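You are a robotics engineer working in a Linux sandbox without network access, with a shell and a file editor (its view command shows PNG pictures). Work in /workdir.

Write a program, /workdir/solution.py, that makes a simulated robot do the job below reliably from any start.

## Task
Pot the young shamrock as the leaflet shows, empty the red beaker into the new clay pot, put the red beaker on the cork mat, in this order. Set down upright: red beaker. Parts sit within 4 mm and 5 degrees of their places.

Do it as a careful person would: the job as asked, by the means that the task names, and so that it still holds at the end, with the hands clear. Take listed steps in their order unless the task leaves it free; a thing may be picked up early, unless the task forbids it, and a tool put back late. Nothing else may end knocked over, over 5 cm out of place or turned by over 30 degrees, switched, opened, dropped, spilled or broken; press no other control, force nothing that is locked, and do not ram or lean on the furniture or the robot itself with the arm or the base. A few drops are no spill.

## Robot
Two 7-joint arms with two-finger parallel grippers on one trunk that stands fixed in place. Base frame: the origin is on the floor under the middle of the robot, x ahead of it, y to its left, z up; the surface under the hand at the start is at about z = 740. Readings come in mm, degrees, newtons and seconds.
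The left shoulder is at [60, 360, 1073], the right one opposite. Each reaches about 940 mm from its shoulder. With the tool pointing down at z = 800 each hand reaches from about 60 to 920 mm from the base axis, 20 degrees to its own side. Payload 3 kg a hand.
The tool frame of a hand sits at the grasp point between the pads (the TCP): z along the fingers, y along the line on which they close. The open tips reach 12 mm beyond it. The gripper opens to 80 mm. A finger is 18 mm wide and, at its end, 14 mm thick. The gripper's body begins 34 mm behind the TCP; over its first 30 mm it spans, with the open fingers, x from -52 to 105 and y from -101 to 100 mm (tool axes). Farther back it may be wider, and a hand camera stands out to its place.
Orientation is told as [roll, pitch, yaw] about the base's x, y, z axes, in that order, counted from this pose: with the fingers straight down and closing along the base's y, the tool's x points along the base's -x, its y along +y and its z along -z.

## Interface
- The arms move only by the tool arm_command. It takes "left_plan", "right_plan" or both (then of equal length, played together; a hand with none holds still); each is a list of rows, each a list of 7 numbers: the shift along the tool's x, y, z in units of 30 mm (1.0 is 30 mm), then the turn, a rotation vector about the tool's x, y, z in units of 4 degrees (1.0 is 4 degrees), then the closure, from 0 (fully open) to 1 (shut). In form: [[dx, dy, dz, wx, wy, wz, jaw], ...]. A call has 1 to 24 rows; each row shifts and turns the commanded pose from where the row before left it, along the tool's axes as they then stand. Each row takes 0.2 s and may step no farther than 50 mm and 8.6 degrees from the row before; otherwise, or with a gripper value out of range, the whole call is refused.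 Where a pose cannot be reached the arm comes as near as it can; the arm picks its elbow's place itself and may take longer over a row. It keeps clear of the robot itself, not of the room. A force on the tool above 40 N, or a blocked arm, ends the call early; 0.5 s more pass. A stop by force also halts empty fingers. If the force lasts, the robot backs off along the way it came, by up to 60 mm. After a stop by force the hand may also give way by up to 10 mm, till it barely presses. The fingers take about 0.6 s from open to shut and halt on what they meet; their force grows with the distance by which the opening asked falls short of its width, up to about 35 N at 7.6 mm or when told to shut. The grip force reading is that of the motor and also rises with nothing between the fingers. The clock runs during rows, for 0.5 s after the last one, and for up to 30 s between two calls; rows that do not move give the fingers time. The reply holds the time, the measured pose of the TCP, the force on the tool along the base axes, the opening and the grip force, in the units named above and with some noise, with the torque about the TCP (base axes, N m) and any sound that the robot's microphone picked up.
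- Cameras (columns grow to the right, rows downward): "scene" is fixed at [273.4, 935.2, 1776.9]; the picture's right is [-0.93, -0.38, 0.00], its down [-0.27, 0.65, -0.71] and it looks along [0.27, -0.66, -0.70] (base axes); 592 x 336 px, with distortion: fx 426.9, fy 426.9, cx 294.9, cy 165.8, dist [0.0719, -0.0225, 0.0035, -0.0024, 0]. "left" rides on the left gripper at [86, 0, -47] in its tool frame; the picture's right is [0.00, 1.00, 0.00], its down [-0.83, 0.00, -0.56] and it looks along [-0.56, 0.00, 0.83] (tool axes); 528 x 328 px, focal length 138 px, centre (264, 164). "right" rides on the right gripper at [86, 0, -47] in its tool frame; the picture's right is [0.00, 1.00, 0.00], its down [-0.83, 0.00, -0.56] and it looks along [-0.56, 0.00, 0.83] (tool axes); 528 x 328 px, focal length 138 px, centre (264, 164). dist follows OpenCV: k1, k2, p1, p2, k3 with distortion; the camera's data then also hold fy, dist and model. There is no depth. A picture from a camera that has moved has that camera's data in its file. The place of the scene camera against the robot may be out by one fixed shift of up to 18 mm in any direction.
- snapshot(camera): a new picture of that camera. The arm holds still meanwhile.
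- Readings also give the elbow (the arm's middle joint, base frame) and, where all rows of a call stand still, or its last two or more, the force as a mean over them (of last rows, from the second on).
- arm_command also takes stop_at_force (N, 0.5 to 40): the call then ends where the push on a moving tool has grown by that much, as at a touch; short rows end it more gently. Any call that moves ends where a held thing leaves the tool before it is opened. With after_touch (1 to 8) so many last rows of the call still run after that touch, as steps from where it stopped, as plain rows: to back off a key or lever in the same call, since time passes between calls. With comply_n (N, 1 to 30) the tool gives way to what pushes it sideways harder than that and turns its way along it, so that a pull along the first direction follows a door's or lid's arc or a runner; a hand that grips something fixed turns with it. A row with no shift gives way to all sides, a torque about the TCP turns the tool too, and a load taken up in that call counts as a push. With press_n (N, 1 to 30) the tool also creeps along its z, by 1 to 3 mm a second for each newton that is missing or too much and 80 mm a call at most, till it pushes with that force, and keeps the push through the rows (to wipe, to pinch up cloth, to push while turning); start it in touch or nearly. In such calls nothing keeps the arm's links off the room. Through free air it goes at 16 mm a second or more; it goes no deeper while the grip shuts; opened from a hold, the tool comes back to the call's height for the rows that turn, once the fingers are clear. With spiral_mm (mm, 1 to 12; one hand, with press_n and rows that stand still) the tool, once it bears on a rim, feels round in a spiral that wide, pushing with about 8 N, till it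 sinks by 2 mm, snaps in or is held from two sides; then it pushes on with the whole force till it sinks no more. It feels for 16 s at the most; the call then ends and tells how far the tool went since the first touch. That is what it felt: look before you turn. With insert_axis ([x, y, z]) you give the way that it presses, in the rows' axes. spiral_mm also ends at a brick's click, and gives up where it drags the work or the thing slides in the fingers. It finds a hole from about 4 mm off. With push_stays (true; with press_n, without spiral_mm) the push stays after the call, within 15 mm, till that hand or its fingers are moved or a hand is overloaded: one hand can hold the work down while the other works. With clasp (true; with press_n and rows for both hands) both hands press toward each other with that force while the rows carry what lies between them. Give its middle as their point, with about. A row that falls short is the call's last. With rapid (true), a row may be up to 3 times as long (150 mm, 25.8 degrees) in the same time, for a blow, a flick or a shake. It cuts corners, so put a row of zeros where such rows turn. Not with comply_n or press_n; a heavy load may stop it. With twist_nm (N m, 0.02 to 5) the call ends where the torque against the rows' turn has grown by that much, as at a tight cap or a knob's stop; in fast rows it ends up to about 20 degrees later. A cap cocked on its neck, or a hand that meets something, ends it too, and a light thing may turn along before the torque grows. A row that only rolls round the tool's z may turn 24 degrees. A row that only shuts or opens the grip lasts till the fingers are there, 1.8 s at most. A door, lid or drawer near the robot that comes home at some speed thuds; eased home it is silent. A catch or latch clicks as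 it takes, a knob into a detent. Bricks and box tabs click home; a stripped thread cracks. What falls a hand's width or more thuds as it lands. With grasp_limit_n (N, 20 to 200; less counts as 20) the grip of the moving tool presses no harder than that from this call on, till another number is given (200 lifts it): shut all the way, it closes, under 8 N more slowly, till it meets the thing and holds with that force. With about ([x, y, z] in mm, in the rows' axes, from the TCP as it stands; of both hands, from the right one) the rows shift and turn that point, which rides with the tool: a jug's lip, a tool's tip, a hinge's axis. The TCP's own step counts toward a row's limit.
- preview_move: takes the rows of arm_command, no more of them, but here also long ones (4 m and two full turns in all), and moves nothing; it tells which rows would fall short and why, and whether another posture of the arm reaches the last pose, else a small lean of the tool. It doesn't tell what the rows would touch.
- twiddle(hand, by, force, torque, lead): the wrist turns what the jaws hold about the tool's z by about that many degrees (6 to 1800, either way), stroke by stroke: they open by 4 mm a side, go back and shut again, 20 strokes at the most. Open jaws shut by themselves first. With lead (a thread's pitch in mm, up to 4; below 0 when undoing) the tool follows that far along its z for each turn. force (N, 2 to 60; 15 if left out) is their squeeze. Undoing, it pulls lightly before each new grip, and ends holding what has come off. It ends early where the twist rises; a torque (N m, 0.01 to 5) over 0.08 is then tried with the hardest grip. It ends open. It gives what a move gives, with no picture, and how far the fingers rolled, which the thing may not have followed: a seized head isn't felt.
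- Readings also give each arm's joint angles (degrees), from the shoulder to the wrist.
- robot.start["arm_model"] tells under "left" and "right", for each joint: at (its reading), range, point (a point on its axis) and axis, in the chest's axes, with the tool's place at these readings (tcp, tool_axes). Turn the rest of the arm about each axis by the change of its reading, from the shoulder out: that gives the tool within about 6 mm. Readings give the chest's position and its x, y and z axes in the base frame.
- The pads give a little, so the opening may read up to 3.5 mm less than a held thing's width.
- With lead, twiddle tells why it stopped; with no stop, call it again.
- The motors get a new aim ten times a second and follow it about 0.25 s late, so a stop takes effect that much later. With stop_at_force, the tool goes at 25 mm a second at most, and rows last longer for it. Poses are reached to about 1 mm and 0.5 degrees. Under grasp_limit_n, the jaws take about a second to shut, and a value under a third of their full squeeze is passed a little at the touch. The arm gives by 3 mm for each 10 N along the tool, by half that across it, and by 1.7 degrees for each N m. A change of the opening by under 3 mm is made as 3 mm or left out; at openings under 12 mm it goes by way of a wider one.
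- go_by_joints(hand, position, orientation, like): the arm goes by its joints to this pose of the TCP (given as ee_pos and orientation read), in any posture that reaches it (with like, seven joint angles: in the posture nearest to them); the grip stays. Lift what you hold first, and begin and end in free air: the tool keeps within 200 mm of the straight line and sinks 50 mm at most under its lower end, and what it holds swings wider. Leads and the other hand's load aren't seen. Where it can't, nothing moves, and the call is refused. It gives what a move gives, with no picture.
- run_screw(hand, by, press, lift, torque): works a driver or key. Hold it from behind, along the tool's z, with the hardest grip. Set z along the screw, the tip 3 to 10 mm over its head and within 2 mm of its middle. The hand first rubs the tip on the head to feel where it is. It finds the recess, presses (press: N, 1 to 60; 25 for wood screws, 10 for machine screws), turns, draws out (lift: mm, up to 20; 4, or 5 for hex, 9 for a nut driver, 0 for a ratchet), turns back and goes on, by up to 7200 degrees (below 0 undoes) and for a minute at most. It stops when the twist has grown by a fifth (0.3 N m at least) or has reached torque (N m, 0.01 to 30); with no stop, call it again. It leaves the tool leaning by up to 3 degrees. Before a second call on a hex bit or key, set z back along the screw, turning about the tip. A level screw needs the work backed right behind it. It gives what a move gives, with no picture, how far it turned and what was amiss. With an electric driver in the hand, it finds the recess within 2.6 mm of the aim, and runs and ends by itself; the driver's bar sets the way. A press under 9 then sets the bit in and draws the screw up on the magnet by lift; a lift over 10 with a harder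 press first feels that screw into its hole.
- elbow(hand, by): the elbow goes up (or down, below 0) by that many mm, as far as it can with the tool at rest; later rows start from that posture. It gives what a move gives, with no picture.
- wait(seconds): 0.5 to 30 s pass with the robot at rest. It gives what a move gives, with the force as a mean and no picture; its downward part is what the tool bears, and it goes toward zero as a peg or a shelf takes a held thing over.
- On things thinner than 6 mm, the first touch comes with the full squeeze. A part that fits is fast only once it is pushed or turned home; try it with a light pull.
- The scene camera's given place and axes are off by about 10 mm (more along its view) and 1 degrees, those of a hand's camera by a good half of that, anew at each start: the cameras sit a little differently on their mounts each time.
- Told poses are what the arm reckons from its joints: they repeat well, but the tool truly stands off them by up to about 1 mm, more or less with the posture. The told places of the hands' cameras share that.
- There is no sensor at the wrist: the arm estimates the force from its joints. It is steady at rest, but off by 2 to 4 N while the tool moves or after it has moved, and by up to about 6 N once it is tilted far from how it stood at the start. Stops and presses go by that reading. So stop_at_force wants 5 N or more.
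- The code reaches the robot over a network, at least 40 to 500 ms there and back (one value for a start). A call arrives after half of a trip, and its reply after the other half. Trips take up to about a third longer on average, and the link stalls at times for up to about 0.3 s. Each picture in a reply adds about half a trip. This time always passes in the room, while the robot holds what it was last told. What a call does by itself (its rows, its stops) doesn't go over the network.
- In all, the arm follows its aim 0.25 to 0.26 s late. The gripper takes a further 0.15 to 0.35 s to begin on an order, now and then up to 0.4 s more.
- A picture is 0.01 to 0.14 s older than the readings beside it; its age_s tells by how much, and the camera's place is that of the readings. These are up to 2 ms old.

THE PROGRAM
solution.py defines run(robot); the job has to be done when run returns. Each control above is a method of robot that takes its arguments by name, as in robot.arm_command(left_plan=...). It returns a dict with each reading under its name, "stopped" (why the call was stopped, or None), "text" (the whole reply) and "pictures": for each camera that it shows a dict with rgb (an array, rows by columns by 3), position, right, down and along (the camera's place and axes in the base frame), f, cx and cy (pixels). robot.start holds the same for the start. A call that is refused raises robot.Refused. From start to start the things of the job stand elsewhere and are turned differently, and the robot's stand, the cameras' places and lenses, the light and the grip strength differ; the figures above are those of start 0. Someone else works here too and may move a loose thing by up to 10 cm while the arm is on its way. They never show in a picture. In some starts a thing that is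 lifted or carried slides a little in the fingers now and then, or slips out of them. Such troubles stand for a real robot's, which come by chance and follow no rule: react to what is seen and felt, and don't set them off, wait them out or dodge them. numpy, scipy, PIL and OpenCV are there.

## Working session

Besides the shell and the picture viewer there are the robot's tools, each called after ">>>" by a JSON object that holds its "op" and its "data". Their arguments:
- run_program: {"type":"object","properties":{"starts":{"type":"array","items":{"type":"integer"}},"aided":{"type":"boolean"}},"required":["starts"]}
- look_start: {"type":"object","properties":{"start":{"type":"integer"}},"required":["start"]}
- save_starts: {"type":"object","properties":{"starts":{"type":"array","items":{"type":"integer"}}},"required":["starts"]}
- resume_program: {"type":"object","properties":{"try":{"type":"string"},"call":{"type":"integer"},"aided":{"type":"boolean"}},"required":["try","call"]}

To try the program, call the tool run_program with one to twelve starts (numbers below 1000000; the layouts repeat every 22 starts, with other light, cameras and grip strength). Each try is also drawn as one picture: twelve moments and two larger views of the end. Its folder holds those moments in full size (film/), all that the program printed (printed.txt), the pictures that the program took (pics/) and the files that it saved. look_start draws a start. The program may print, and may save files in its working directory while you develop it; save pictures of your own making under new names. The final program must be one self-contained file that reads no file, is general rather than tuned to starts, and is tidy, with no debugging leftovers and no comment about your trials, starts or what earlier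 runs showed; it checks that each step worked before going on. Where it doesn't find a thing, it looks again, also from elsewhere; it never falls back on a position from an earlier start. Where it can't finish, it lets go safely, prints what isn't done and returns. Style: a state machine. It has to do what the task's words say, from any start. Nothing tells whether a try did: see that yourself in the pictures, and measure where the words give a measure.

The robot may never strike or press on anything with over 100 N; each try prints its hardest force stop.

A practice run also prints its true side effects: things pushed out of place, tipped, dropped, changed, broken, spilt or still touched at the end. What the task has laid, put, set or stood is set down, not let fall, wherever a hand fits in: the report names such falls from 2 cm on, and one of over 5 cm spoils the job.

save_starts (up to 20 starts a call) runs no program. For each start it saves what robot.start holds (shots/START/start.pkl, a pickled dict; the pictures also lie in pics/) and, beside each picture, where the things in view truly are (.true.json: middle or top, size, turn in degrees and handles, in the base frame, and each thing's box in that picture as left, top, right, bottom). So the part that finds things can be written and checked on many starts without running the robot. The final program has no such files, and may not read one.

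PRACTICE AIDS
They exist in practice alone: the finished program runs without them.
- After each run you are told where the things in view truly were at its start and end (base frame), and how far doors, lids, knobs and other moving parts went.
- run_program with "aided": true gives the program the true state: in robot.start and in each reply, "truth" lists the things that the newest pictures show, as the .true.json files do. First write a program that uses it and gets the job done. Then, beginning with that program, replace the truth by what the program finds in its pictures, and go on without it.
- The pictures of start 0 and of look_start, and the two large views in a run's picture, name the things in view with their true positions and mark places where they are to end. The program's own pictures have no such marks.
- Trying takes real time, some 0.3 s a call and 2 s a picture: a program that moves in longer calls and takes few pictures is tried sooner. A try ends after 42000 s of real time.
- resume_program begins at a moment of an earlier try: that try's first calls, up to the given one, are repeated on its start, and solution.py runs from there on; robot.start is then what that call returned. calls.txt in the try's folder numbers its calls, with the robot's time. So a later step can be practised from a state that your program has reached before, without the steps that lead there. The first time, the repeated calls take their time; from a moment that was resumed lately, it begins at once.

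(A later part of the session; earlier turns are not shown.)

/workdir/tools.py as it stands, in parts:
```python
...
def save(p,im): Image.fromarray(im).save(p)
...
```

View /workdir/tmp/a.png

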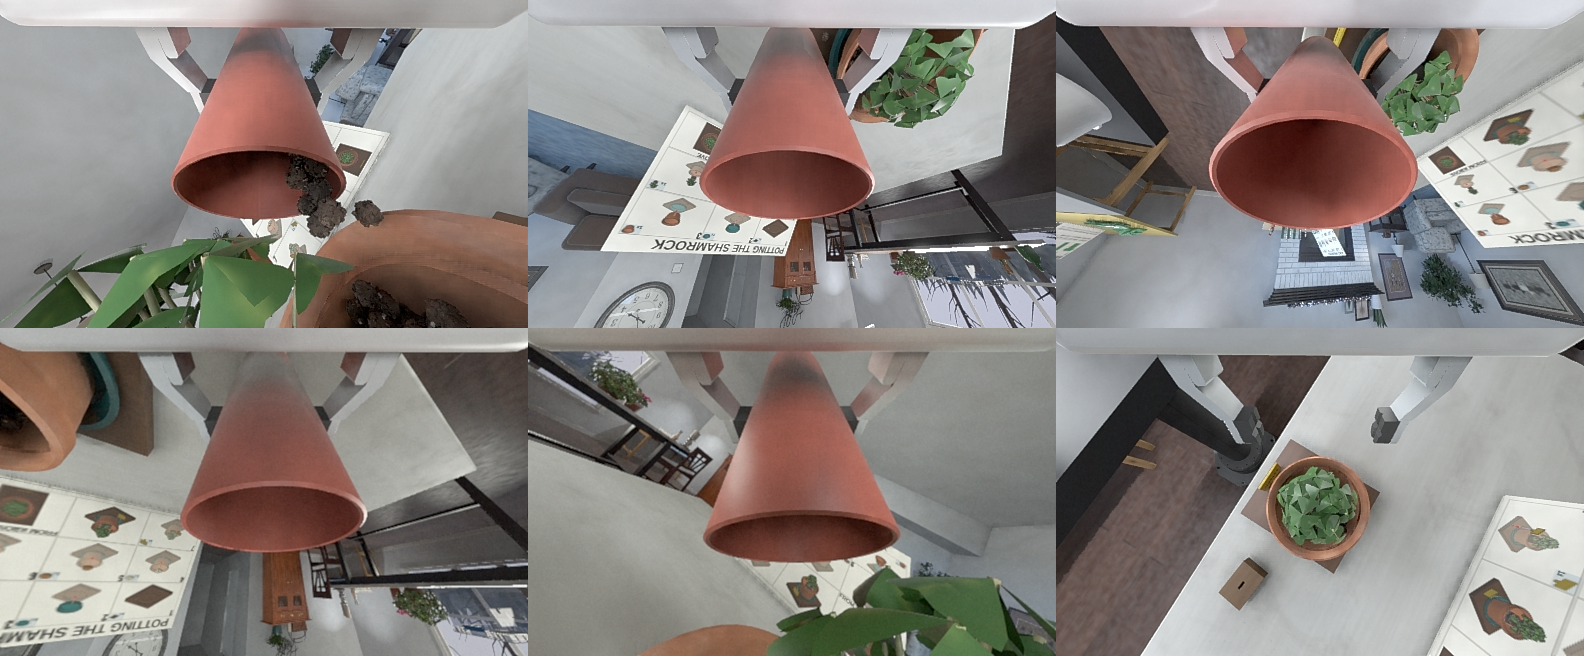

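```bash
cd /workdir; cat src/40_planner.py
```

```text
# ------------------------------------------------------------------------------------------------------- grips

# A way to take a thing: the tool's pose in the thing's frame, and how much it is disliked.
Grip = namedtuple("Grip", "tool cost")

# How a thing is handled: its grips, the jaws' opening before the grip, on the thing and by stages after it, the
# squeeze, how far above its seat it may be let go where the hand fits no deeper, and its play in the tool's axes.
# The beaker may cling to one pad, so the jaws close in on it again to nudge it off.
Handling = namedtuple("Handling", "grips gap widths release squeeze drop play")

# The hand does not reach the pot's floor. A disc that falls flat may skid far aside, so it is let go tipped.
TIPPED = 9.0

# How far things move along their x while they are let go: away from a hand at the rim, or toward a low edge.
DRIFTS = {"saucer": -0.7, "pot": -0.5, "drainage disc": -0.3, "coir disc": 1.7}


def wall_grips(point, azimuth, lean, depth, sways=(0,)):
    """One finger on each side of a wall that faces an azimuth; the fingers lean inward and may sway along it."""
    return [Grip(backed(frame(point, leaning(azimuth + 180, lean) @ turning(UP * side) @ turning((0, sway, 0))),
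                        abs(sway) / 7 - depth), abs(sway) / 20) for side in (90, -90) for sway in sways]


def disc_grips(height):
    """The more the hand leans in the pot, the farther the disc has to fall; the last leans only serve to fetch it."""
    return [Grip(backed(frame(UP * (height - 4 + max(0, lean - 12) / 7), leaning(0, TIPPED + lean, camera_up)), 10),
                 abs(lean) / 5) for lean in (0, 7, -7, 14, -14, 19, 25, 31) for camera_up in (False, True)]


def tuft_grip(azimuth, radius, aside, height, skew, lean, cost):
    """A pinch on one tuft of leaves: the root ball is too soft to be gripped."""
    place = radius * heading(azimuth) + aside * heading(azimuth + 90) + UP * height
    return Grip(frame(place, leaning(azimuth + 180 + skew, lean)), cost)


HANDLING = {
    "stand": Handling([grip for azimuth, radius in ((0, 77.7), (90, 77.7), (180, 77.7), (270, 93.6)) for grip in
                       wall_grips(RECESS + radius * heading(azimuth) + UP * 21, azimuth, 0, 0, (0, 20, -20))],
                      68, (17, 56), (66,), 200, 0, (6, 1, 4, 3, 6, 2)),
    "saucer": Handling(wall_grips((68.7, 0, 26.4), 0, 27, 2), 22, (2.5, 9), (18,), 200, 20, (6, 0.7, 4, 5, 8, 2)),
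    "pot": Handling(wall_grips((67.5, 0, 86), 0, 7, 5), 34, (4.5, 12), (24,), 200, 0, (6, 1, 4, 8, 8, 2)),
    "drainage disc": Handling(disc_grips(12), 78, (51, 58), (57, 62), 20, 36, (3, 1, 3, 0, 0, 0)),
    "coir disc": Handling(disc_grips(13), 78, (51, 58), (57, 62), 20, 24, (3, 1, 3, 0, 0, 0)),
    "shamrock": Handling([tuft_grip(17, 13, -1.5, 104, -11, 22, 0), tuft_grip(17, 13, -1.5, 104, -11, 29, 0.3),
                          tuft_grip(165, 12, 2, 110, -4, 23, 2), tuft_grip(165, 12, 2, 110, -4, 29, 2.3),
                          tuft_grip(235, 13.5, 0, 105, -13, 13, 6), tuft_grip(306, 14, -6, 107, -13, 15, 10),
                          tuft_grip(306, 14, -6, 107, -13, 24, 12), tuft_grip(91, 8, 0, 109, -18, 15, 16)],
                         80, (28, 41), (44, 80), 20, 0, (4, 4, 1, 3, 3, 0)),
    "label": Handling([Grip(frame(UP * height, leaning(90, lean)), cost)
                       for lean, height, cost in ((20, 38, 0), (28, 38, 1), (35, 38, 2), (13, 42, 1.5), (7, 47, 3),
                                                  (19, 48, 3), (28, 48, 3), (-19, 48, 3), (-28, 48, 3))],
                      72, (52, 57), (68,), 200, 0, (3, 0.5, 3, 0.5, 6, 1)),
    "beaker": Handling([Grip(backed(frame(UP * 70, leaning(0, 89.5, True)), 2), 0)],
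                       80, (49, 58), (80, 62, 80, 62, 80), 200, 0, (6, 0.5, 2, 1, 8, 1)),
}
DISCS = ("drainage disc", "coir disc")
ROUND = ("saucer", "pot", *DISCS, "beaker")

# The pour: at each tilt of the beaker, how far its lip is from the pot's axis and above the pot's foot, and where it
# is in its sweep along the rim. Soil heaps up steeply, so the lip goes to and fro while most of it flows.
POUR = np.array([(0, 104, 250, 1), (30, 94, 226, 1), (60, 76, 168, 1), (80, 64, 122, 1), (100, 62, 95, 1),
                 (115, 63.5, 101, 1), (117.5, 64.5, 102, 0), (120, 65, 104, 1), (122.5, 65.5, 106, 0),
                 (125, 66.5, 109, 1), (127.5, 67.5, 112, 0), (140, 73, 125, 0)])
LEAD_IN = (0, 0.5, 1, 1.5, 2, 3)
LEG = 6
STAGES = np.transpose([np.interp([*LEAD_IN, *4 + np.arange(7 * LEG + 1) / LEG], range(len(POUR)), column)
                       for column in POUR.T])
LIP = np.array([29.0, 0.0, 140.0])

# One heap would reach the rim, so the soil goes to two places. The stages at which the lip is midway in its sweep,
# and at which half of the soil is out.
MIDWAY, HALF = len(LEAD_IN) + 3 * LEG // 2, len(LEAD_IN) + 3 * LEG

# The ways to pour: where the lip ends, seen from the shamrock, on which side the hand is, and how wide the sweep is.
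# The best come first: a narrow sweep makes a high heap, and the last crumbs glance off leaves that reach far out.
POURS = sorted(product(range(0, 360, 10), (90, -90, 60, -60), (65, 48, 30)),
               key=lambda pour: FOLIAGE[pour[0] // 10] - pour[2] / 2)

# The tilts of the pot while discs are shaken out of it, and how far its foot is from where they come to lie.
DUMP = ((0, 0), (25, 50), (50, 90), (75, 120), (85, 130), (100, 160), (100, 210))


def spins(pose, step=15):
    return np.array([pose @ upright(yaw=yaw) for yaw in range(0, 360, step)])


def aspects(name, pose):
    """The poses that a thing may be said to have: a round one has many."""
    return spins(pose, 6 if name in DISCS else 15) if name in ROUND else pose[None]


def placings(name, pose):
    """The goals of setting a thing down. A goal is a sequence of the thing's poses."""
    return (spins(pose) if name in ROUND + ("shamrock",) else pose[None])[:, None]


def seatings(name, pose):
    """The goals of bringing a thing to its seat."""
    tip = frame((-DRIFTS.get(name, 0.0), 0, 0), turning((0, TIPPED * (name in DISCS), 0)))
    return placings(name, pose) @ tip


def nudgings(name, disc, seat):
    """The goals of pushing a disc in the pot to its seat with the label's stem, which gets deeper than a finger."""
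    goals = []
    for skew, lean, face in product((0, 15, -15, 30, -30), (28, 24, 32), (0, 180)):
        line = upright(*place_of(disc), bearing(place_of(seat - disc)) - 90 + skew)
        way = place_of(inverse(line) @ seat)[1]
        # The stem's face meets the disc's upper edge 5 mm above the stem's end.
        touch = frame((0, -SHAPES[name].radius, SHAPES[name].height), turning((-lean, 0, 0))) @ frame((0, -2, -5))
        goals.append([line @ shifted(touch, (0, y, 0)) @ upright(yaw=face) for y in (-1.0, way)])
    return np.array(goals)


def pourings(world, earlier=None):
    """The goals of pouring, well away from an earlier one."""
    def stage(side, sweep, tilt, radius, height, share):
        # The beaker is skewed so that the hand stays off the leaves, and rolled so that the hand need not go so far.
        sense = np.sign(side)
        lip = upright(yaw=sense * sweep * share) @ upright(-radius, 0, height, -9 * sense)
        roll = side + (85 * sense - side) * share * sweep / 100
        return lip @ frame(axes=turning((0, tilt, 0))) @ upright(*-LIP, roll)

    swings = {kind: np.array([stage(*kind, *row) for row in STAGES]) for kind in {pour[1:] for pour in POURS}}
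    middle = place_of(world["pot"]) + place_of(world["shamrock"] - world["pot"]) * (0.5, 0.5, 0)
    goals = np.array([upright(*middle, yaw_of(world["shamrock"]) + end + 180) @ swings[side, sweep]
                      for end, side, sweep in POURS])
    if earlier is None:
        return goals
    return goals[np.linalg.norm(apply((goals - earlier)[:, MIDWAY], LIP[None])[:, 0], axis=1) > 72]


# ---------------------------------------------------------------------------------------------------- planning

STANDOFF = 45.0

Transfer = namedtuple("Transfer", "cost arm name start grip joints goals")
Delivery = namedtuple("Delivery", "path goal")


def densified(poses, step=25.0, turn=10.0):
    dense = [poses[0]]
    for first, second in zip(poses, poses[1:]):
        count = int(max(np.divide(apart(first, second), (step, turn)))) + 1
        dense += [blend(first, second, share / count) for share in range(1, count + 1)]
    return np.array(dense)


def aloft(tool):
    """A tool pose, raised until the hand passes over everything on the table."""
    return shifted(tool, UP * max(0.0, TABLE + 350 - 100 * tool[2, 2] ** 2 - tool[2, 3]))


def assess(arm, tools, riders, world, margin):
    """The cost of each sequence of tool poses, infinite if it is out of reach or too tight, and its first posture."""
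    count, length = tools.shape[:2]
    costs, joints, gaps = np.full(count, np.inf), np.zeros((count, 7)), np.zeros(count)
    near = np.linalg.norm(place_of(backed(tools, HAND)) - arm.chain.shoulder, axis=-1).max(axis=1) < REACH
    gaps[near] = [world.clearance(sequence, riders).min() for sequence in tools[near]]
    free = gaps >= margin * arm.caution
    if free.any():
        postures, strain = arm.chain.solve(tools[free].reshape(-1, 4, 4), arm.caution)
        strain[arm.chain.clearance(postures, world) < 6 * arm.caution] = np.inf
        costs[free] = strain.reshape(-1, length).max(axis=1) + 20 / (gaps[free] + 5)
        joints[free] = postures[::length]
    return costs, joints


def passable(arm, joints, tools, world):
    """The last posture on a way through tool poses; None if the arm cannot follow it or would touch something."""
    postures, strain = arm.chain.trace(joints, densified(tools), arm.caution)
    free = np.isfinite(strain) and arm.chain.clearance(postures, world).min() > 5 * arm.caution - 1
    return postures[-1] if free else None


def assess_picks(arm, name, starts, grip, world):
    tools = starts @ grip
    before = backed(tools, STANDOFF)
    keys = np.stack([tools, before, shifted(before, UP * 60), np.array([aloft(tool) for tool in before])], axis=1)
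    return assess(arm, keys, gripper_points(HANDLING[name].gap), world.without(name), 2.0)


def assess_goals(arm, name, goals, grip, world):
    """The cost and first posture of each goal, and the goals raised to where the hand fits.

    Goals of several poses come in the order of their merit.
    """
    handling, world = HANDLING[name], world.without(name)
    riders = gripper_points(handling.release[-1])
    if goals.shape[1] > 1:
        riders = np.vstack([gripper_points(handling.widths[1]), apply(inverse(grip), SHAPES[name].skin)])
        costs, joints = assess(arm, goals[:, ::3] @ grip, riders, world.without(*DISCS), 1.0)
        for k in np.flatnonzero(np.isfinite(costs)):
            costs[k] += np.inf if passable(arm, joints[k], goals[k] @ grip, world) is None else 0.0
        return costs + np.linspace(0, 15, len(goals)), joints, goals
    goals, tight = goals.copy(), np.ones(len(goals), bool)
    # A thing that has slid upward in the jaws may have to drop that much farther.
    slide = max(0.0, min(each.tool[2, 3] for each in handling.grips) - grip[2, 3])
    for _ in range(int(handling.drop + slide) // 2):
        tools = goals[tight, 0] @ grip
        tight[tight] = (world.clearance(tools, riders, 3.0) < 1.5) | (backed(tools, HAND)[:, 2, 3] < TABLE + WRIST)
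        if not tight.any():
            break
        goals[tight, 0, 2, 3] += 2
    tools = goals[:, 0] @ grip
    return (*assess(arm, np.stack([tools, backed(tools, STANDOFF)], axis=1), riders, world, 1.5), goals)


def carry_path(name, start, end, turn, nod, grip, world):
    """Poses of a thing from start to end: it turns about the vertical, nods on the way and passes low over others."""
    count = int(max(np.linalg.norm(place_of(end - start)[:2]) / 25, abs(turn) / 10, nod / 4)) + 2
    turned = frame(place_of(start), turning(UP * turn) @ start[:3, :3])
    shares = np.linspace(0, 1, count)[:, None]
    track = np.array([blend(turned, end, share) for share in shares])
    nods = np.minimum(1.0, 2 * np.sin(np.pi * shares)) * (0, nod, 0)
    track[:, :3, :3] = turning((shares - 1) * turn * UP) @ track[:, :3, :3] @ turning(nods)
    riders = np.vstack([SHAPES[name].skin, apply(grip, gripper_points(HANDLING[name].widths[1]))])
    track[1:-1, 2, 3] = min(start[2, 3], end[2, 3])
    tight = np.ones(count, bool)
    while tight.any():
        tight[tight] = world.clearance(track[tight], riders) < 22
        track[tight, 2, 3] += 8
    heights = maximum_filter1d(track[:, 2, 3], 5)
    track[:, 2, 3] = np.minimum(np.maximum.accumulate(heights), np.maximum.accumulate(heights[::-1])[::-1])
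    return track


def deliver(arm, joints, name, start, goal, grip, world):
    """The way on which an arm takes a held thing from its pose to just above a goal; None if there is none."""
    world = world.without(name)
    turn = wrapped(yaw_of(goal[0]) - yaw_of(start))
    turns = [turn, turn - 360 * np.sign(turn)][:1 + (abs(turn) > 90)]
    # A level hand gets from pointing left to pointing right only by nodding, which the deep beaker allows.
    for nod, turn in product((0, 60) if name == "beaker" else (0,), turns):
        path = carry_path(name, start, goal[0], turn, nod, grip, world)
        if passable(arm, joints, np.concatenate([[start], path, goal]) @ grip, world) is not None:
            return Delivery(path, goal)
    return None


def posture_change(first, second):
    return np.abs(first - second) @ (0.3, 0.3, 1.0, 0.3, 1.5, 0.5, 0.5)


def plan_delivery(arm, name, start, goals, world):
    """The best way to one of the goals for the thing that an arm holds."""
    grip = inverse(start) @ arm.pose
    costs, joints, goals = assess_goals(arm, name, goals, grip, world)
    costs += posture_change(joints, arm.joints) + np.linalg.norm(place_of(goals[:, 0] - start), axis=1) / 100
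    ways = (deliver(arm, arm.joints, name, start, goals[k], grip, world)
            for k in np.argsort(costs)[:12] if np.isfinite(costs[k]))
    return next(filter(None, ways), None)


def plan_transfer(arms, name, goals, world):
    """The best arm and grip to take a thing to one of the goals; None if there is none."""
    starts, options = aspects(name, world[name]), []
    for arm, grip in product(arms, HANDLING[name].grips):
        pick_costs, picks = assess_picks(arm, name, starts, grip.tool, world)
        if np.isfinite(pick_costs).any():
            goal_costs, places, raised_goals = assess_goals(arm, name, goals, grip.tool, world)
            costs = grip.cost + pick_costs[:, None] + goal_costs + posture_change(picks[:, None], places)
            options += [(Transfer(costs[i, j], arm, name, starts[i], grip.tool, picks[i], goals), raised_goals[j])
                        for i, j in zip(*np.nonzero(np.isfinite(costs)))]
    for transfer, goal in sorted(options, key=lambda option: option[0].cost)[:25]:
        arm, tool = transfer.arm, transfer.start @ transfer.grip
        before = backed(tool, STANDOFF)
        if (passable(arm, transfer.joints, [tool, before, aloft(before)], world.without(name)) is not None
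                and deliver(arm, transfer.joints, name, transfer.start, goal, transfer.grip, world)):
            return transfer
    return None


def free_spots(name, world, ground):
    """Places on the known ground where a thing can be put aside, and the room round it there."""
    spots = raised(grid_of(TABLE_REGION, 20.0), TABLE).reshape(-1, 3)
    spots = spots[[cv2.pointPolygonTest(ground, tuple(spot[:2]), True) > 0.7 * SHAPES[name].radius for spot in spots]]
    room = np.min([world.without(name).distance(spots + UP * z, 180.0, table=False) for z in (3, 80)], axis=0)
    room -= SHAPES[name].radius
    return spots[room > 14], room[room > 14]


def spread_spots(arms, name, world, ground, central):
    """A few free spots, well apart: the roomy and near ones first, and if asked those that both arms reach."""
    spots, room = free_spots(name, world, ground)
    reaches = [np.linalg.norm((spots - arm.chain.shoulder)[:, :2], axis=1) for arm in arms]
    reach = np.max(reaches, axis=0) if central else np.min(reaches, axis=0) + 30
    # The shamrock only hangs by its leaves, so its way is kept short.
    ways = np.linalg.norm(spots - place_of(world[name]), axis=1) / (60 if name == "shamrock" else 300)
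    costs = np.maximum(reach, 730) / 30 + 100 / room + ways
    for _ in range(8):
        if np.isfinite(costs).any():
            spot = spots[costs.argmin()]
            costs[np.linalg.norm(spots - spot, axis=1) < 55] = np.inf
            yield spot


def pickable(arms, name, world):
    return any(np.isfinite(assess_picks(arm, name, aspects(name, world[name]), grip.tool, world)[0]).any()
               for arm, grip in product(arms, HANDLING[name].grips))


def plan_detour(arms, name, goals, world, ground, other, limit):
    """Put the thing itself, or another one that is in its way, aside, so that the transfer costs less than a limit."""
    if not pickable(arms, other, world):
        return None
    for spot in spread_spots(arms, other, world, ground, other == name):
        options = []
        for yaw in range(0, 360, 60) if other == name == "shamrock" else [0]:
            aside = upright(*spot, yaw)
            second = plan_transfer(arms, name, goals, world.moved(other, aside))
            if second and second.cost < limit:
                any_turn = other in ROUND or other != name
                options.append((second.cost, placings(other, aside) if any_turn else aside[None, None]))
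        for _, asides in sorted(options, key=lambda option: option[0]):
            first = plan_transfer(arms, other, asides, world)
            if first:
                return first
    return None


def plan_clearing(arms, name, goals, world, ground, loose):
    """Where no single detour helps, put the loose thing that is nearest to the thing or its goal farther away."""
    def nearness(place):
        return min(np.linalg.norm((place - place_of(pose))[:2]) for pose in (world[name], goals[0, -1]))

    for other in sorted(set(loose) - {name}, key=lambda other: nearness(place_of(world[other]))):
        for spot in spread_spots(arms, other, world, ground, False):
            if nearness(spot) > max(220.0, nearness(place_of(world[other])) + 50):
                transfer = plan_transfer(arms, other, placings(other, frame(spot)), world)
                if transfer:
                    return transfer
    return None


def plan_step(arms, name, goals, world, ground, loose):
    """The next transfer toward taking a thing to a goal; it may put a loose thing, or this one, aside first."""
    direct = plan_transfer(arms, name, goals, world)
    if direct and direct.cost < 15:
        return direct
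    limit = direct.cost - 6 if direct else np.inf
    for other in loose:
        freed = other != name and plan_transfer(arms, name, goals, world.without(other))
        detour = freed and freed.cost < limit and plan_detour(arms, name, goals, world, ground, other, limit)
        if detour:
            return detour
    transfer = name in loose and plan_detour(arms, name, goals, world, ground, name, limit) or direct
    hopeful = not transfer and (name in loose or plan_transfer(arms, name, goals, world.without(*loose)))
    return plan_clearing(arms, name, goals, world, ground, loose) if hopeful else transfer


def assembled(world, stand):
    return World({**world, "stand": stand, **{name: stand @ seat for name, seat in SEATS.items()}})


def workable(arms, world, stand):
    """Whether, with the stand in this pose, a disc can be nudged any way, the label put in and the soil poured."""
    def easy(name, goals, world):
        transfer = plan_transfer(arms, name, goals, world)
        return transfer and transfer.cost < 16

    done = assembled(world, stand).without("beaker").moved("label", world["label"])
    disc, grip = done["drainage disc"], HANDLING["beaker"].grips[0].tool
    return (easy("label", (stand @ SEATS["label"])[None, None], done)
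            and all(easy("label", nudgings("drainage disc", shifted(disc, 4 * heading(azimuth)), disc),
                         done.without("shamrock")) for azimuth in range(0, 360, 90))
            and any(np.isfinite(assess_goals(arm, "beaker", pourings(done), grip, assembled(done, stand))[0]).any()
                    for arm in arms))


def plan_stand(arms, world, ground):
    """The smallest move of the stand that makes it workable; None if there is none."""
    def effort(stand):
        distance, turn = apart(stand, world["stand"])
        reach = min(np.linalg.norm(place_of(stand) - arm.chain.shoulder) for arm in arms)
        return distance / 44 + turn / 26 + 3 * (distance > 45 or turn > 27) + reach / 200

    stands = [shifted(world["stand"], distance * heading(azimuth)) @ upright(yaw=turn)
              for distance in (0, 30, 44, 70, 100, 140) for azimuth in range(0, 360 if distance else 1, 30)
              for turn in (0, 13, -13, 26, -26, 50, -50, 90, -90, 135, -135, 180)]
    skin = SHAPES["stand"].skin
    for stand in sorted(stands, key=effort) if pickable(arms, "stand", world) else ():
        if (min(cv2.pointPolygonTest(ground, tuple(p[:2]), True) for p in apply(stand, skin[::7])) > -15
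                and world.without("stand").clearance(stand[None], skin, table=False)[0] > 10
                and workable(arms, world, stand)):
            transfer = plan_transfer(arms, "stand", stand[None, None], world)
            if transfer:
                return transfer
    return None


def plan_dump(arms, world, ground):
    """The transfer that lays the pot over on a free spot, with the hand on top, and draws it from under the discs."""
    def stage(tilt, shift):
        axes = turning((0, -tilt, 0))
        return frame((shift, 0, 8 - (SHAPES["pot"].skin @ axes[2]).min()), axes)

    swing = np.array([stage(*row) for row in DUMP])
    goals = [pose @ swing for spot in spread_spots(arms, "pot", world, ground, False) for pose in spins(frame(spot))]
    return goals and plan_transfer(arms, "pot", np.array(goals), world)


def plan_pose(arm, tools, opening, world):
    """The easiest of some poses for an empty hand, and its posture; None if none will do."""
    costs, joints = assess(arm, tools[:, None], gripper_points(opening), world, 12.0)
    best = np.argmin(costs + posture_change(joints, arm.joints))
    return (tools[best], joints[best]) if np.isfinite(costs[best]) else None


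def plan_peek(arm, name, start, target, side, world):
    """The way to a pose from which the camera of a loaded hand sees the target past one side of the load."""
    grip = inverse(start) @ arm.pose
    goals = []
    for axes in (spins(start) @ grip)[:, :3, :3]:
        eye = target - 380 * unit(axes @ (GAZE + (0, 0.9 * side, 0)) - 0.3 * UP)
        goals.append([frame(eye - axes @ LENS, axes) @ inverse(grip)])
    return plan_delivery(arm, name, start, np.array(goals), world)
```

```bash
cd /workdir; python3 show.py cols=4 k=1 144_start404 87: 88: 89: 90: 91: 92: 93: 114: 115: 116: 117: 118: 119: 120: 121: 122: 123: 124: 125: 126: ; python3 -c "
from PIL import Image
im=Image.open('/workdir/tmp/a.png'); print(im.size); im.resize((im.width*3//4,im.height*3//4),Image.LANCZOS).save('/workdir/tmp/a2.png')"
```

```text
(2112, 1640)
```

View /workdir/tmp/a2.png

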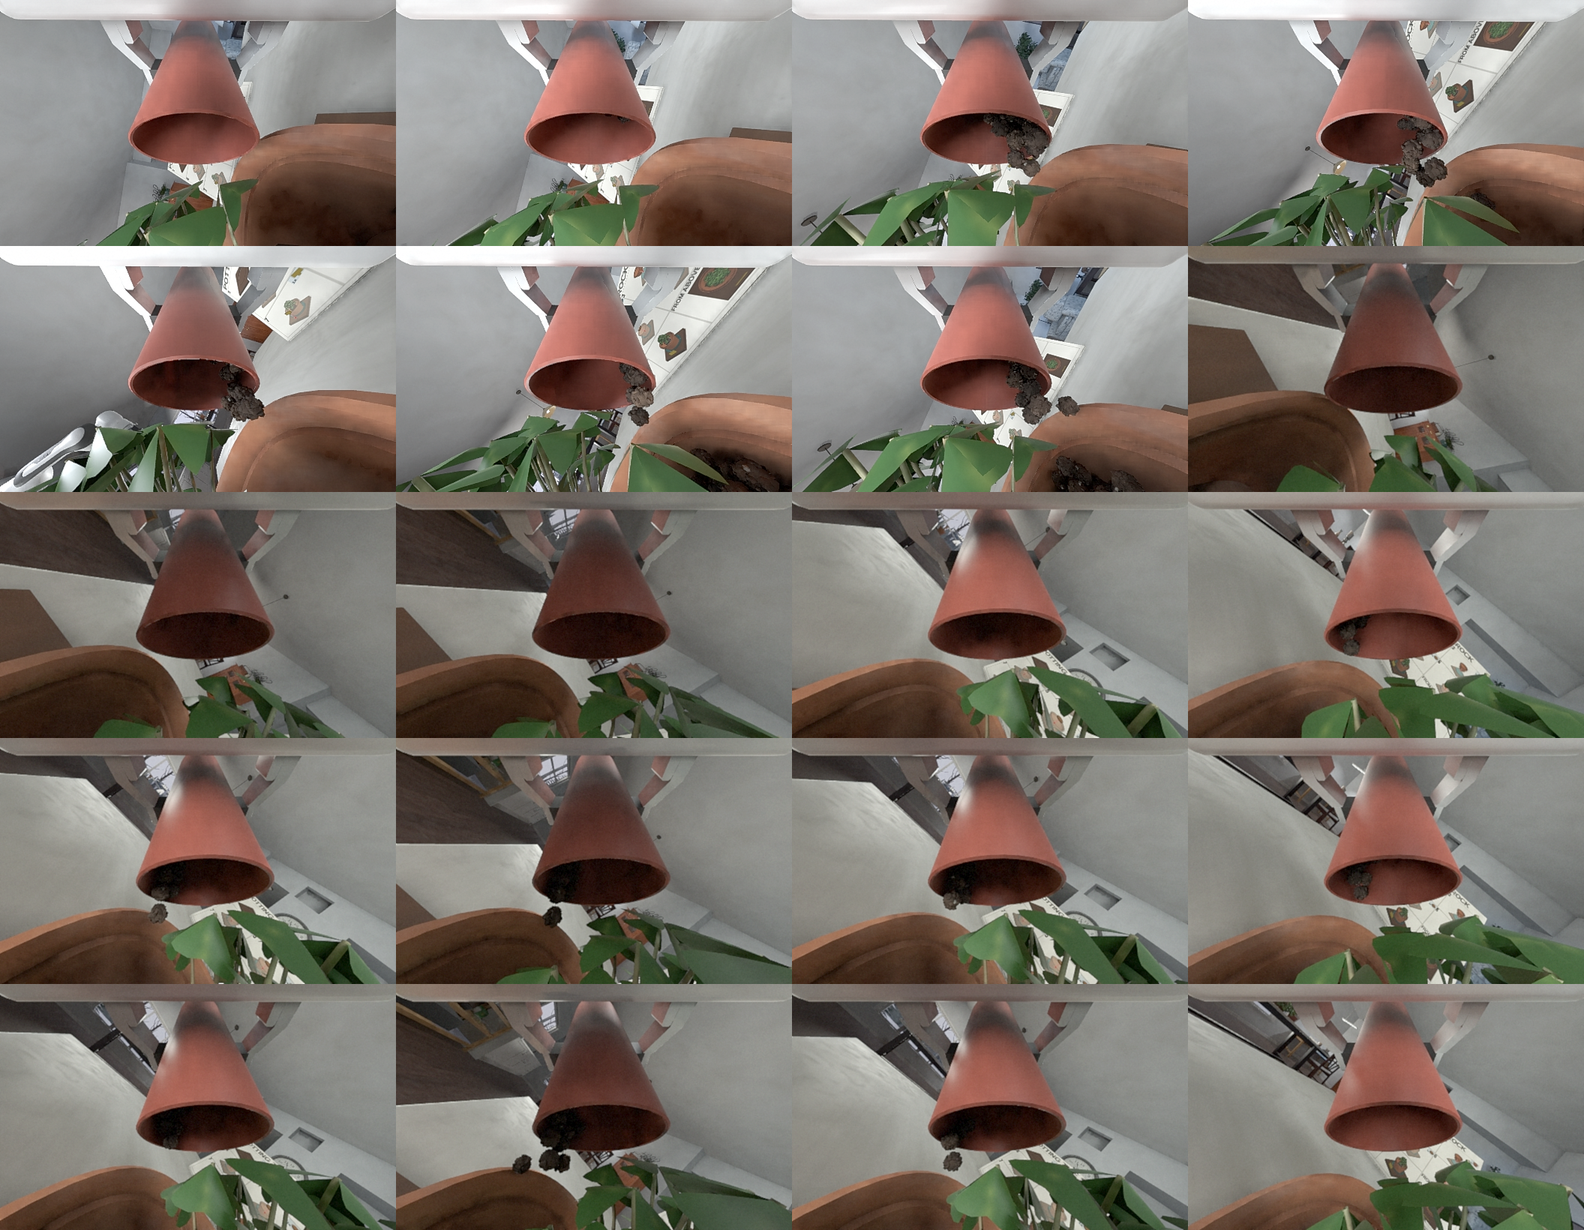

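```bash
cd /workdir; cp solution.py tmp/clean_145.py; cat > solution.py <<'E'
def run(robot):
    robot.wait(seconds=1.0)
E
sed -n 278,304p runs/144_start404/calls.txt | tr '\n' ';'
```

```text
278 505.5 s snapshot;279 521.0 s arm_command;280 526.1 s arm_command;281 526.2 s snapshot;282 529.9 s arm_command;283 530.0 s snapshot;284 533.0 s arm_command;285 533.1 s snapshot;286 536.2 s arm_command;287 536.3 s snapshot;288 539.4 s arm_command;289 539.5 s snapshot;290 542.5 s arm_command;291 542.6 s snapshot;292 545.7 s arm_command;293 545.8 s snapshot;294 548.9 s arm_command;295 548.9 s snapshot;296 550.6 s wait;297 555.0 s arm_command;298 559.4 s arm_command;299 559.5 s snapshot;300 571.2 s arm_command;301 576.4 s arm_command;302 581.6 s arm_command;303 581.7 s snapshot;304 585.0 s arm_command;
```

>>> {"op": "resume_program", "data": {"try": "144_start404", "call": 303}}

```text
start 404: the program ran to its end; ended at 583 s after 1 calls; force stops 0; side effects: rp beaker is still touched; picture: runs/145_start404/film.png
truly, at the start (base frame, mm): wooden pot stand middle [644.0, -73.0, 750.0], turned -92.0 degrees; yellow name label middle [609.0, -264.0, 769.0], turned -98.0 degrees; glazed saucer middle [855.0, 298.0, 753.0], turned -52.0 degrees; new clay pot middle [633.0, 181.0, 783.0], turned 176.0 degrees; drainage disc middle [805.0, 76.0, 746.0], turned 131.0 degrees; coir disc middle [857.0, -25.0, 747.0], turned -115.0 degrees; young shamrock middle [901.0, -130.0, 763.0], turned -116.0 degrees; red beaker middle [705.0, -257.0, 810.0], turned -72.0 degrees; cork mat top [732.0, -480.0, 745.0], turned -73.0 degrees
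truly, at the end (base frame, mm): wooden pot stand middle [644.0, -73.0, 750.0], turned -92.0 degrees; yellow name label middle [557.0, -70.0, 769.0], turned -92.0 degrees; glazed saucer middle [660.0, -73.0, 759.0], turned -111.0 degrees; new clay pot middle [660.0, -73.0, 795.0], turned 162.0 degrees; drainage disc middle [661.0, -75.0, 765.0], turned 117.0 degrees; coir disc middle [660.0, -75.0, 777.0], turned 24.0 degrees; young shamrock middle [659.0, -74.0, 807.0], turned -57.0 degrees; red beaker middle [528.0, -74.0, 942.0], turned 162.0 degrees; cork mat top [732.0, -480.0, 745.0], turned -73.0 degrees; fourth young leaf tuft middle [632.0, -72.0, 879.0], turned to -0.0 degrees (shut -45.0, open 60.0); third young leaf tuft middle [651.0, -49.0, 882.0], turned to 0.1 degrees (shut -45.0, open 60.0); fifth young leaf tuft middle [648.0, -99.0, 878.0], turned to -0.6 degrees (shut -45.0, open 60.0); second young leaf tuft middle [681.0, -59.0, 878.0], turned to -0.6 degrees (shut -45.0, open 60.0); first young leaf tuft middle [681.0, -93.0, 874.0], turned to -0.3 degrees (shut -45.0, open 60.0); little label block middle [609.0, -263.0, 750.0], turned -98.0 degrees
truly, parts that move: fourth young leaf tuft turns from -45 (shut) to 60 (open) degrees: 0 at the start, -25.2 to 0 on the way, -0 at the end; fifth young leaf tuft turns from -45 (shut) to 60 (open) degrees: 0 at the start, -33.7 to 0.7 on the way, -0.6 at the end; third young leaf tuft turns from -45 (shut) to 60 (open) degrees: 0 at the start, 0 to 1.4 on the way, 0.1 at the end; first young leaf tuft turns from -45 (shut) to 60 (open) degrees: 0 at the start, -21 to 0.7 on the way, -0.3 at the end; second young leaf tuft turns from -45 (shut) to 60 (open) degrees: 0 at the start, -18.9 to 0.1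 on the way, -0.6 at the end
```

```bash
cd /workdir; sed -n 366,412p runs/144_start404/calls.txt | tr '\n' ';'
```

```text
366 677.6 s arm_command;367 677.7 s snapshot;368 683.0 s arm_command;369 688.0 s arm_command;370 688.1 s snapshot;371 692.0 s arm_command;372 692.0 s snapshot;373 695.1 s arm_command;374 695.2 s snapshot;375 698.3 s arm_command;376 698.4 s snapshot;377 701.5 s arm_command;378 701.5 s snapshot;379 704.6 s arm_command;380 704.7 s snapshot;381 707.8 s arm_command;382 707.9 s snapshot;383 711.0 s arm_command;384 711.1 s snapshot;385 714.1 s arm_command;386 714.2 s snapshot;387 717.5 s arm_command;388 717.6 s snapshot;389 720.6 s arm_command;390 720.7 s snapshot;391 723.8 s arm_command;392 723.9 s snapshot;393 727.0 s arm_command;394 727.0 s snapshot;395 730.1 s arm_command;396 730.2 s snapshot;397 733.3 s arm_command;398 733.4 s snapshot;399 736.4 s arm_command;400 736.5 s snapshot;401 738.2 s wait;402 743.2 s arm_command;403 748.2 s arm_command;404 753.2 s arm_command;405 753.3 s snapshot;406 756.2 s arm_command;407 756.3 s snapshot;408 757.5 s arm_command;409 760.5 s arm_command;410 761.8 s arm_command;411 762.9 s arm_command;412 764.1 s arm_command;
```

>>> {"op": "resume_program", "data": {"try": "144_start404", "call": 392}}

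```text
start 404: the program ran to its end; ended at 725 s after 1 calls; force stops 0; side effects: rp beaker tipped; rp beaker is still touched; picture: runs/146_start404/film.png
truly, at the start (base frame, mm): wooden pot stand middle [644.0, -73.0, 750.0], turned -92.0 degrees; yellow name label middle [609.0, -264.0, 769.0], turned -98.0 degrees; glazed saucer middle [855.0, 298.0, 753.0], turned -52.0 degrees; new clay pot middle [633.0, 181.0, 783.0], turned 176.0 degrees; drainage disc middle [805.0, 76.0, 746.0], turned 131.0 degrees; coir disc middle [857.0, -25.0, 747.0], turned -115.0 degrees; young shamrock middle [901.0, -130.0, 763.0], turned -116.0 degrees; red beaker middle [705.0, -257.0, 810.0], turned -72.0 degrees; cork mat top [732.0, -480.0, 745.0], turned -73.0 degrees
truly, at the end (base frame, mm): wooden pot stand middle [644.0, -73.0, 750.0], turned -92.0 degrees; yellow name label middle [557.0, -70.0, 769.0], turned -92.0 degrees; glazed saucer middle [660.0, -73.0, 759.0], turned -111.0 degrees; new clay pot middle [660.0, -73.0, 795.0], turned 162.0 degrees; young shamrock middle [658.0, -74.0, 807.0], turned -57.0 degrees; red beaker middle [586.0, 3.0, 923.0], turned -129.0 degrees; cork mat top [732.0, -480.0, 745.0], turned -73.0 degrees; third young leaf tuft middle [651.0, -49.0, 882.0], turned to 0.1 degrees (shut -45.0, open 60.0); fourth young leaf tuft middle [632.0, -72.0, 879.0], turned to -0.0 degrees (shut -45.0, open 60.0); second young leaf tuft middle [681.0, -59.0, 878.0], turned to -0.6 degrees (shut -45.0, open 60.0); fifth young leaf tuft middle [648.0, -99.0, 878.0], turned to -0.6 degrees (shut -45.0, open 60.0); first young leaf tuft middle [680.0, -93.0, 874.0], turned to -0.3 degrees (shut -45.0, open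 60.0); little label block middle [609.0, -263.0, 750.0], turned -98.0 degrees
truly, parts that move: fourth young leaf tuft turns from -45 (shut) to 60 (open) degrees: -0 at the start, -0 to -0 on the way, -0 at the end; third young leaf tuft turns from -45 (shut) to 60 (open) degrees: 0.1 at the start, 0.1 to 0.1 on the way, 0.1 at the end; fifth young leaf tuft turns from -45 (shut) to 60 (open) degrees: -0.6 at the start, -0.6 to -0.6 on the way, -0.6 at the end; second young leaf tuft turns from -45 (shut) to 60 (open) degrees: -0.6 at the start, -0.6 to -0.6 on the way, -0.6 at the end; first young leaf tuft turns from -45 (shut) to 60 (open) degrees: -0.3 at the start, -0.3 to -0.3 on the way, -0.3 at the end
```

>>> {"op": "resume_program", "data": {"try": "144_start404", "call": 398}}

```text
start 404: the program ran to its end; ended at 735 s after 1 calls; force stops 0; side effects: rp beaker tipped; rp beaker is still touched; picture: runs/147_start404/film.png
truly, at the start (base frame, mm): wooden pot stand middle [644.0, -73.0, 750.0], turned -92.0 degrees; yellow name label middle [609.0, -264.0, 769.0], turned -98.0 degrees; glazed saucer middle [855.0, 298.0, 753.0], turned -52.0 degrees; new clay pot middle [633.0, 181.0, 783.0], turned 176.0 degrees; drainage disc middle [805.0, 76.0, 746.0], turned 131.0 degrees; coir disc middle [857.0, -25.0, 747.0], turned -115.0 degrees; young shamrock middle [901.0, -130.0, 763.0], turned -116.0 degrees; red beaker middle [705.0, -257.0, 810.0], turned -72.0 degrees; cork mat top [732.0, -480.0, 745.0], turned -73.0 degrees
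truly, at the end (base frame, mm): wooden pot stand middle [644.0, -73.0, 750.0], turned -92.0 degrees; yellow name label middle [557.0, -70.0, 769.0], turned -92.0 degrees; glazed saucer middle [660.0, -73.0, 759.0], turned -111.0 degrees; new clay pot middle [660.0, -73.0, 795.0], turned 162.0 degrees; young shamrock middle [658.0, -74.0, 807.0], turned -57.0 degrees; red beaker middle [693.0, 20.0, 937.0], turned -178.0 degrees; cork mat top [732.0, -480.0, 745.0], turned -73.0 degrees; third young leaf tuft middle [651.0, -49.0, 882.0], turned to 0.1 degrees (shut -45.0, open 60.0); second young leaf tuft middle [681.0, -59.0, 878.0], turned to -0.6 degrees (shut -45.0, open 60.0); fourth young leaf tuft middle [632.0, -72.0, 879.0], turned to -0.0 degrees (shut -45.0, open 60.0); first young leaf tuft middle [680.0, -93.0, 874.0], turned to -0.3 degrees (shut -45.0, open 60.0); fifth young leaf tuft middle [648.0, -99.0, 878.0], turned to -0.6 degrees (shut -45.0, open 60.0); little label block middle [609.0, -263.0, 750.0], turned -98.0 degrees; leaflet middle [1070.0, -76.0, 873.0], turned -93.0 degrees
truly, parts that move: third young leaf tuft turns from -45 (shut) to 60 (open) degrees: 0.1 at the start, 0.1 to 0.1 on the way, 0.1 at the end; fourth young leaf tuft turns from -45 (shut) to 60 (open) degrees: -0 at the start, -0 to -0 on the way, -0 at the end; second young leaf tuft turns from -45 (shut) to 60 (open) degrees: -0.6 at the start, -0.6 to -0.6 on the way, -0.6 at the end; fifth young leaf tuft turns from -45 (shut) to 60 (open) degrees: -0.6 at the start, -0.6 to -0.6 on the way, -0.6 at the end; first young leaf tuft turns from -45 (shut) to 60 (open) degrees: -0.3 at the start, -0.3 to -0.3 on the way, -0.3 at the end
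```

```bash
cd /workdir; python3 show.py cols=3 k=1 144_start404 125: 126: 127: 128: 129: 130: 
```

```text
(no output)
```

View /workdir/tmp/a.png

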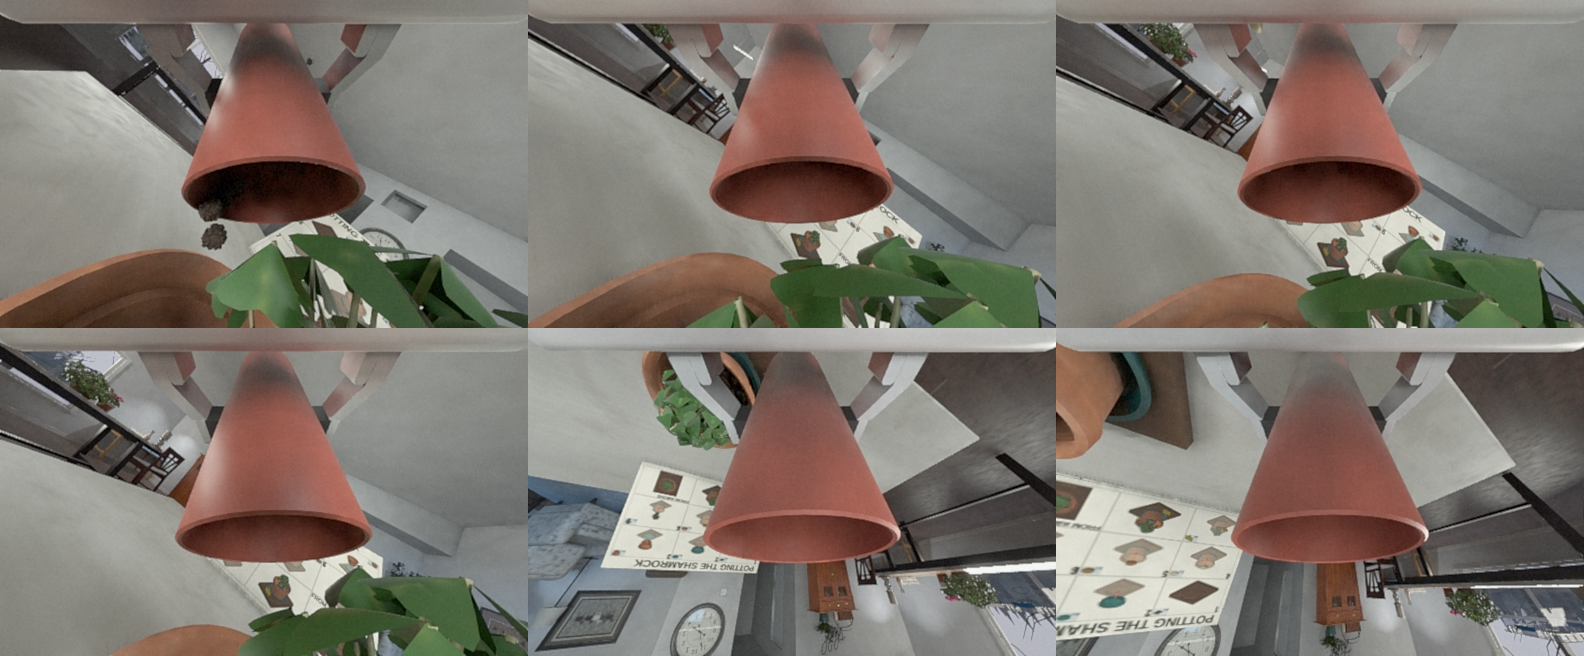

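>>> {"op": "resume_program", "data": {"try": "144_start404", "call": 405}}

```text
start 404: the program ran to its end; ended at 755 s after 1 calls; force stops 0; side effects: rp beaker is still touched; picture: runs/148_start404/film.png
truly, at the start (base frame, mm): wooden pot stand middle [644.0, -73.0, 750.0], turned -92.0 degrees; yellow name label middle [609.0, -264.0, 769.0], turned -98.0 degrees; glazed saucer middle [855.0, 298.0, 753.0], turned -52.0 degrees; new clay pot middle [633.0, 181.0, 783.0], turned 176.0 degrees; drainage disc middle [805.0, 76.0, 746.0], turned 131.0 degrees; coir disc middle [857.0, -25.0, 747.0], turned -115.0 degrees; young shamrock middle [901.0, -130.0, 763.0], turned -116.0 degrees; red beaker middle [705.0, -257.0, 810.0], turned -72.0 degrees; cork mat top [732.0, -480.0, 745.0], turned -73.0 degrees
truly, at the end (base frame, mm): wooden pot stand middle [644.0, -73.0, 750.0], turned -92.0 degrees; yellow name label middle [557.0, -70.0, 769.0], turned -92.0 degrees; glazed saucer middle [660.0, -73.0, 759.0], turned -111.0 degrees; new clay pot middle [660.0, -73.0, 795.0], turned 162.0 degrees; drainage disc middle [661.0, -75.0, 765.0], turned 117.0 degrees; coir disc middle [660.0, -75.0, 777.0], turned 24.0 degrees; young shamrock middle [658.0, -74.0, 807.0], turned -57.0 degrees; red beaker middle [565.0, 20.0, 973.0], turned -161.0 degrees; cork mat top [732.0, -480.0, 745.0], turned -73.0 degrees; third young leaf tuft middle [651.0, -49.0, 882.0], turned to 0.1 degrees (shut -45.0, open 60.0); fourth young leaf tuft middle [632.0, -72.0, 879.0], turned to -0.0 degrees (shut -45.0, open 60.0); second young leaf tuft middle [681.0, -59.0, 878.0], turned to -0.6 degrees (shut -45.0, open 60.0); fifth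 young leaf tuft middle [648.0, -99.0, 878.0], turned to -0.6 degrees (shut -45.0, open 60.0); first young leaf tuft middle [680.0, -93.0, 874.0], turned to -0.3 degrees (shut -45.0, open 60.0); little label block middle [609.0, -263.0, 750.0], turned -98.0 degrees
truly, parts that move: third young leaf tuft turns from -45 (shut) to 60 (open) degrees: 0.1 at the start, 0.1 to 0.1 on the way, 0.1 at the end; second young leaf tuft turns from -45 (shut) to 60 (open) degrees: -0.6 at the start, -0.6 to -0.6 on the way, -0.6 at the end; fourth young leaf tuft turns from -45 (shut) to 60 (open) degrees: -0 at the start, -0 to -0 on the way, -0 at the end; first young leaf tuft turns from -45 (shut) to 60 (open) degrees: -0.3 at the start, -0.3 to -0.3 on the way, -0.3 at the end; fifth young leaf tuft turns from -45 (shut) to 60 (open) degrees: -0.6 at the start, -0.6 to -0.6 on the way, -0.6 at the end
```

>>> {"op": "resume_program", "data": {"try": "144_start404", "call": 470}}

```text
start 404: the program ran to its end; ended at 858 s after 1 calls; force stops 0; side effects: none; picture: runs/149_start404/film.png
truly, at the start (base frame, mm): wooden pot stand middle [644.0, -73.0, 750.0], turned -92.0 degrees; yellow name label middle [609.0, -264.0, 769.0], turned -98.0 degrees; glazed saucer middle [855.0, 298.0, 753.0], turned -52.0 degrees; new clay pot middle [633.0, 181.0, 783.0], turned 176.0 degrees; drainage disc middle [805.0, 76.0, 746.0], turned 131.0 degrees; coir disc middle [857.0, -25.0, 747.0], turned -115.0 degrees; young shamrock middle [901.0, -130.0, 763.0], turned -116.0 degrees; red beaker middle [705.0, -257.0, 810.0], turned -72.0 degrees; cork mat top [732.0, -480.0, 745.0], turned -73.0 degrees
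truly, at the end (base frame, mm): wooden pot stand middle [644.0, -73.0, 750.0], turned -92.0 degrees; yellow name label middle [557.0, -70.0, 769.0], turned -92.0 degrees; glazed saucer middle [660.0, -73.0, 759.0], turned -111.0 degrees; new clay pot middle [660.0, -73.0, 795.0], turned 162.0 degrees; drainage disc middle [661.0, -75.0, 765.0], turned 117.0 degrees; coir disc middle [660.0, -75.0, 777.0], turned 24.0 degrees; young shamrock middle [658.0, -74.0, 807.0], turned -57.0 degrees; red beaker middle [733.0, -485.0, 816.0], turned 145.0 degrees; fourth young leaf tuft middle [632.0, -72.0, 879.0], turned to -0.0 degrees (shut -45.0, open 60.0); fifth young leaf tuft middle [648.0, -99.0, 878.0], turned to -0.5 degrees (shut -45.0, open 60.0); third young leaf tuft middle [651.0, -49.0, 882.0], turned to 0.1 degrees (shut -45.0, open 60.0); first young leaf tuft middle [680.0, -93.0, 874.0], turned to -0.3 degrees (shut -45.0, open 60.0); second young leaf tuft middle [681.0, -59.0, 878.0], turned to -0.6 degrees (shut -45.0, open 60.0); little label block middle [609.0, -263.0, 750.0], turned -98.0 degrees; cork mat middle [732.0, -480.0, 743.0], turned -73.0 degrees
truly, parts that move: third young leaf tuft turns from -45 (shut) to 60 (open) degrees: 0.1 at the start, 0.1 to 0.1 on the way, 0.1 at the end; fourth young leaf tuft turns from -45 (shut) to 60 (open) degrees: -0 at the start, -0 to -0 on the way, -0 at the end; second young leaf tuft turns from -45 (shut) to 60 (open) degrees: -0.6 at the start, -0.6 to -0.6 on the way, -0.6 at the end; fifth young leaf tuft turns from -45 (shut) to 60 (open) degrees: -0.6 at the start, -0.6 to -0.5 on the way, -0.5 at the end; first young leaf tuft turns from -45 (shut) to 60 (open) degrees: -0.3 at the start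, -0.3 to -0.3 on the way, -0.3 at the end
```

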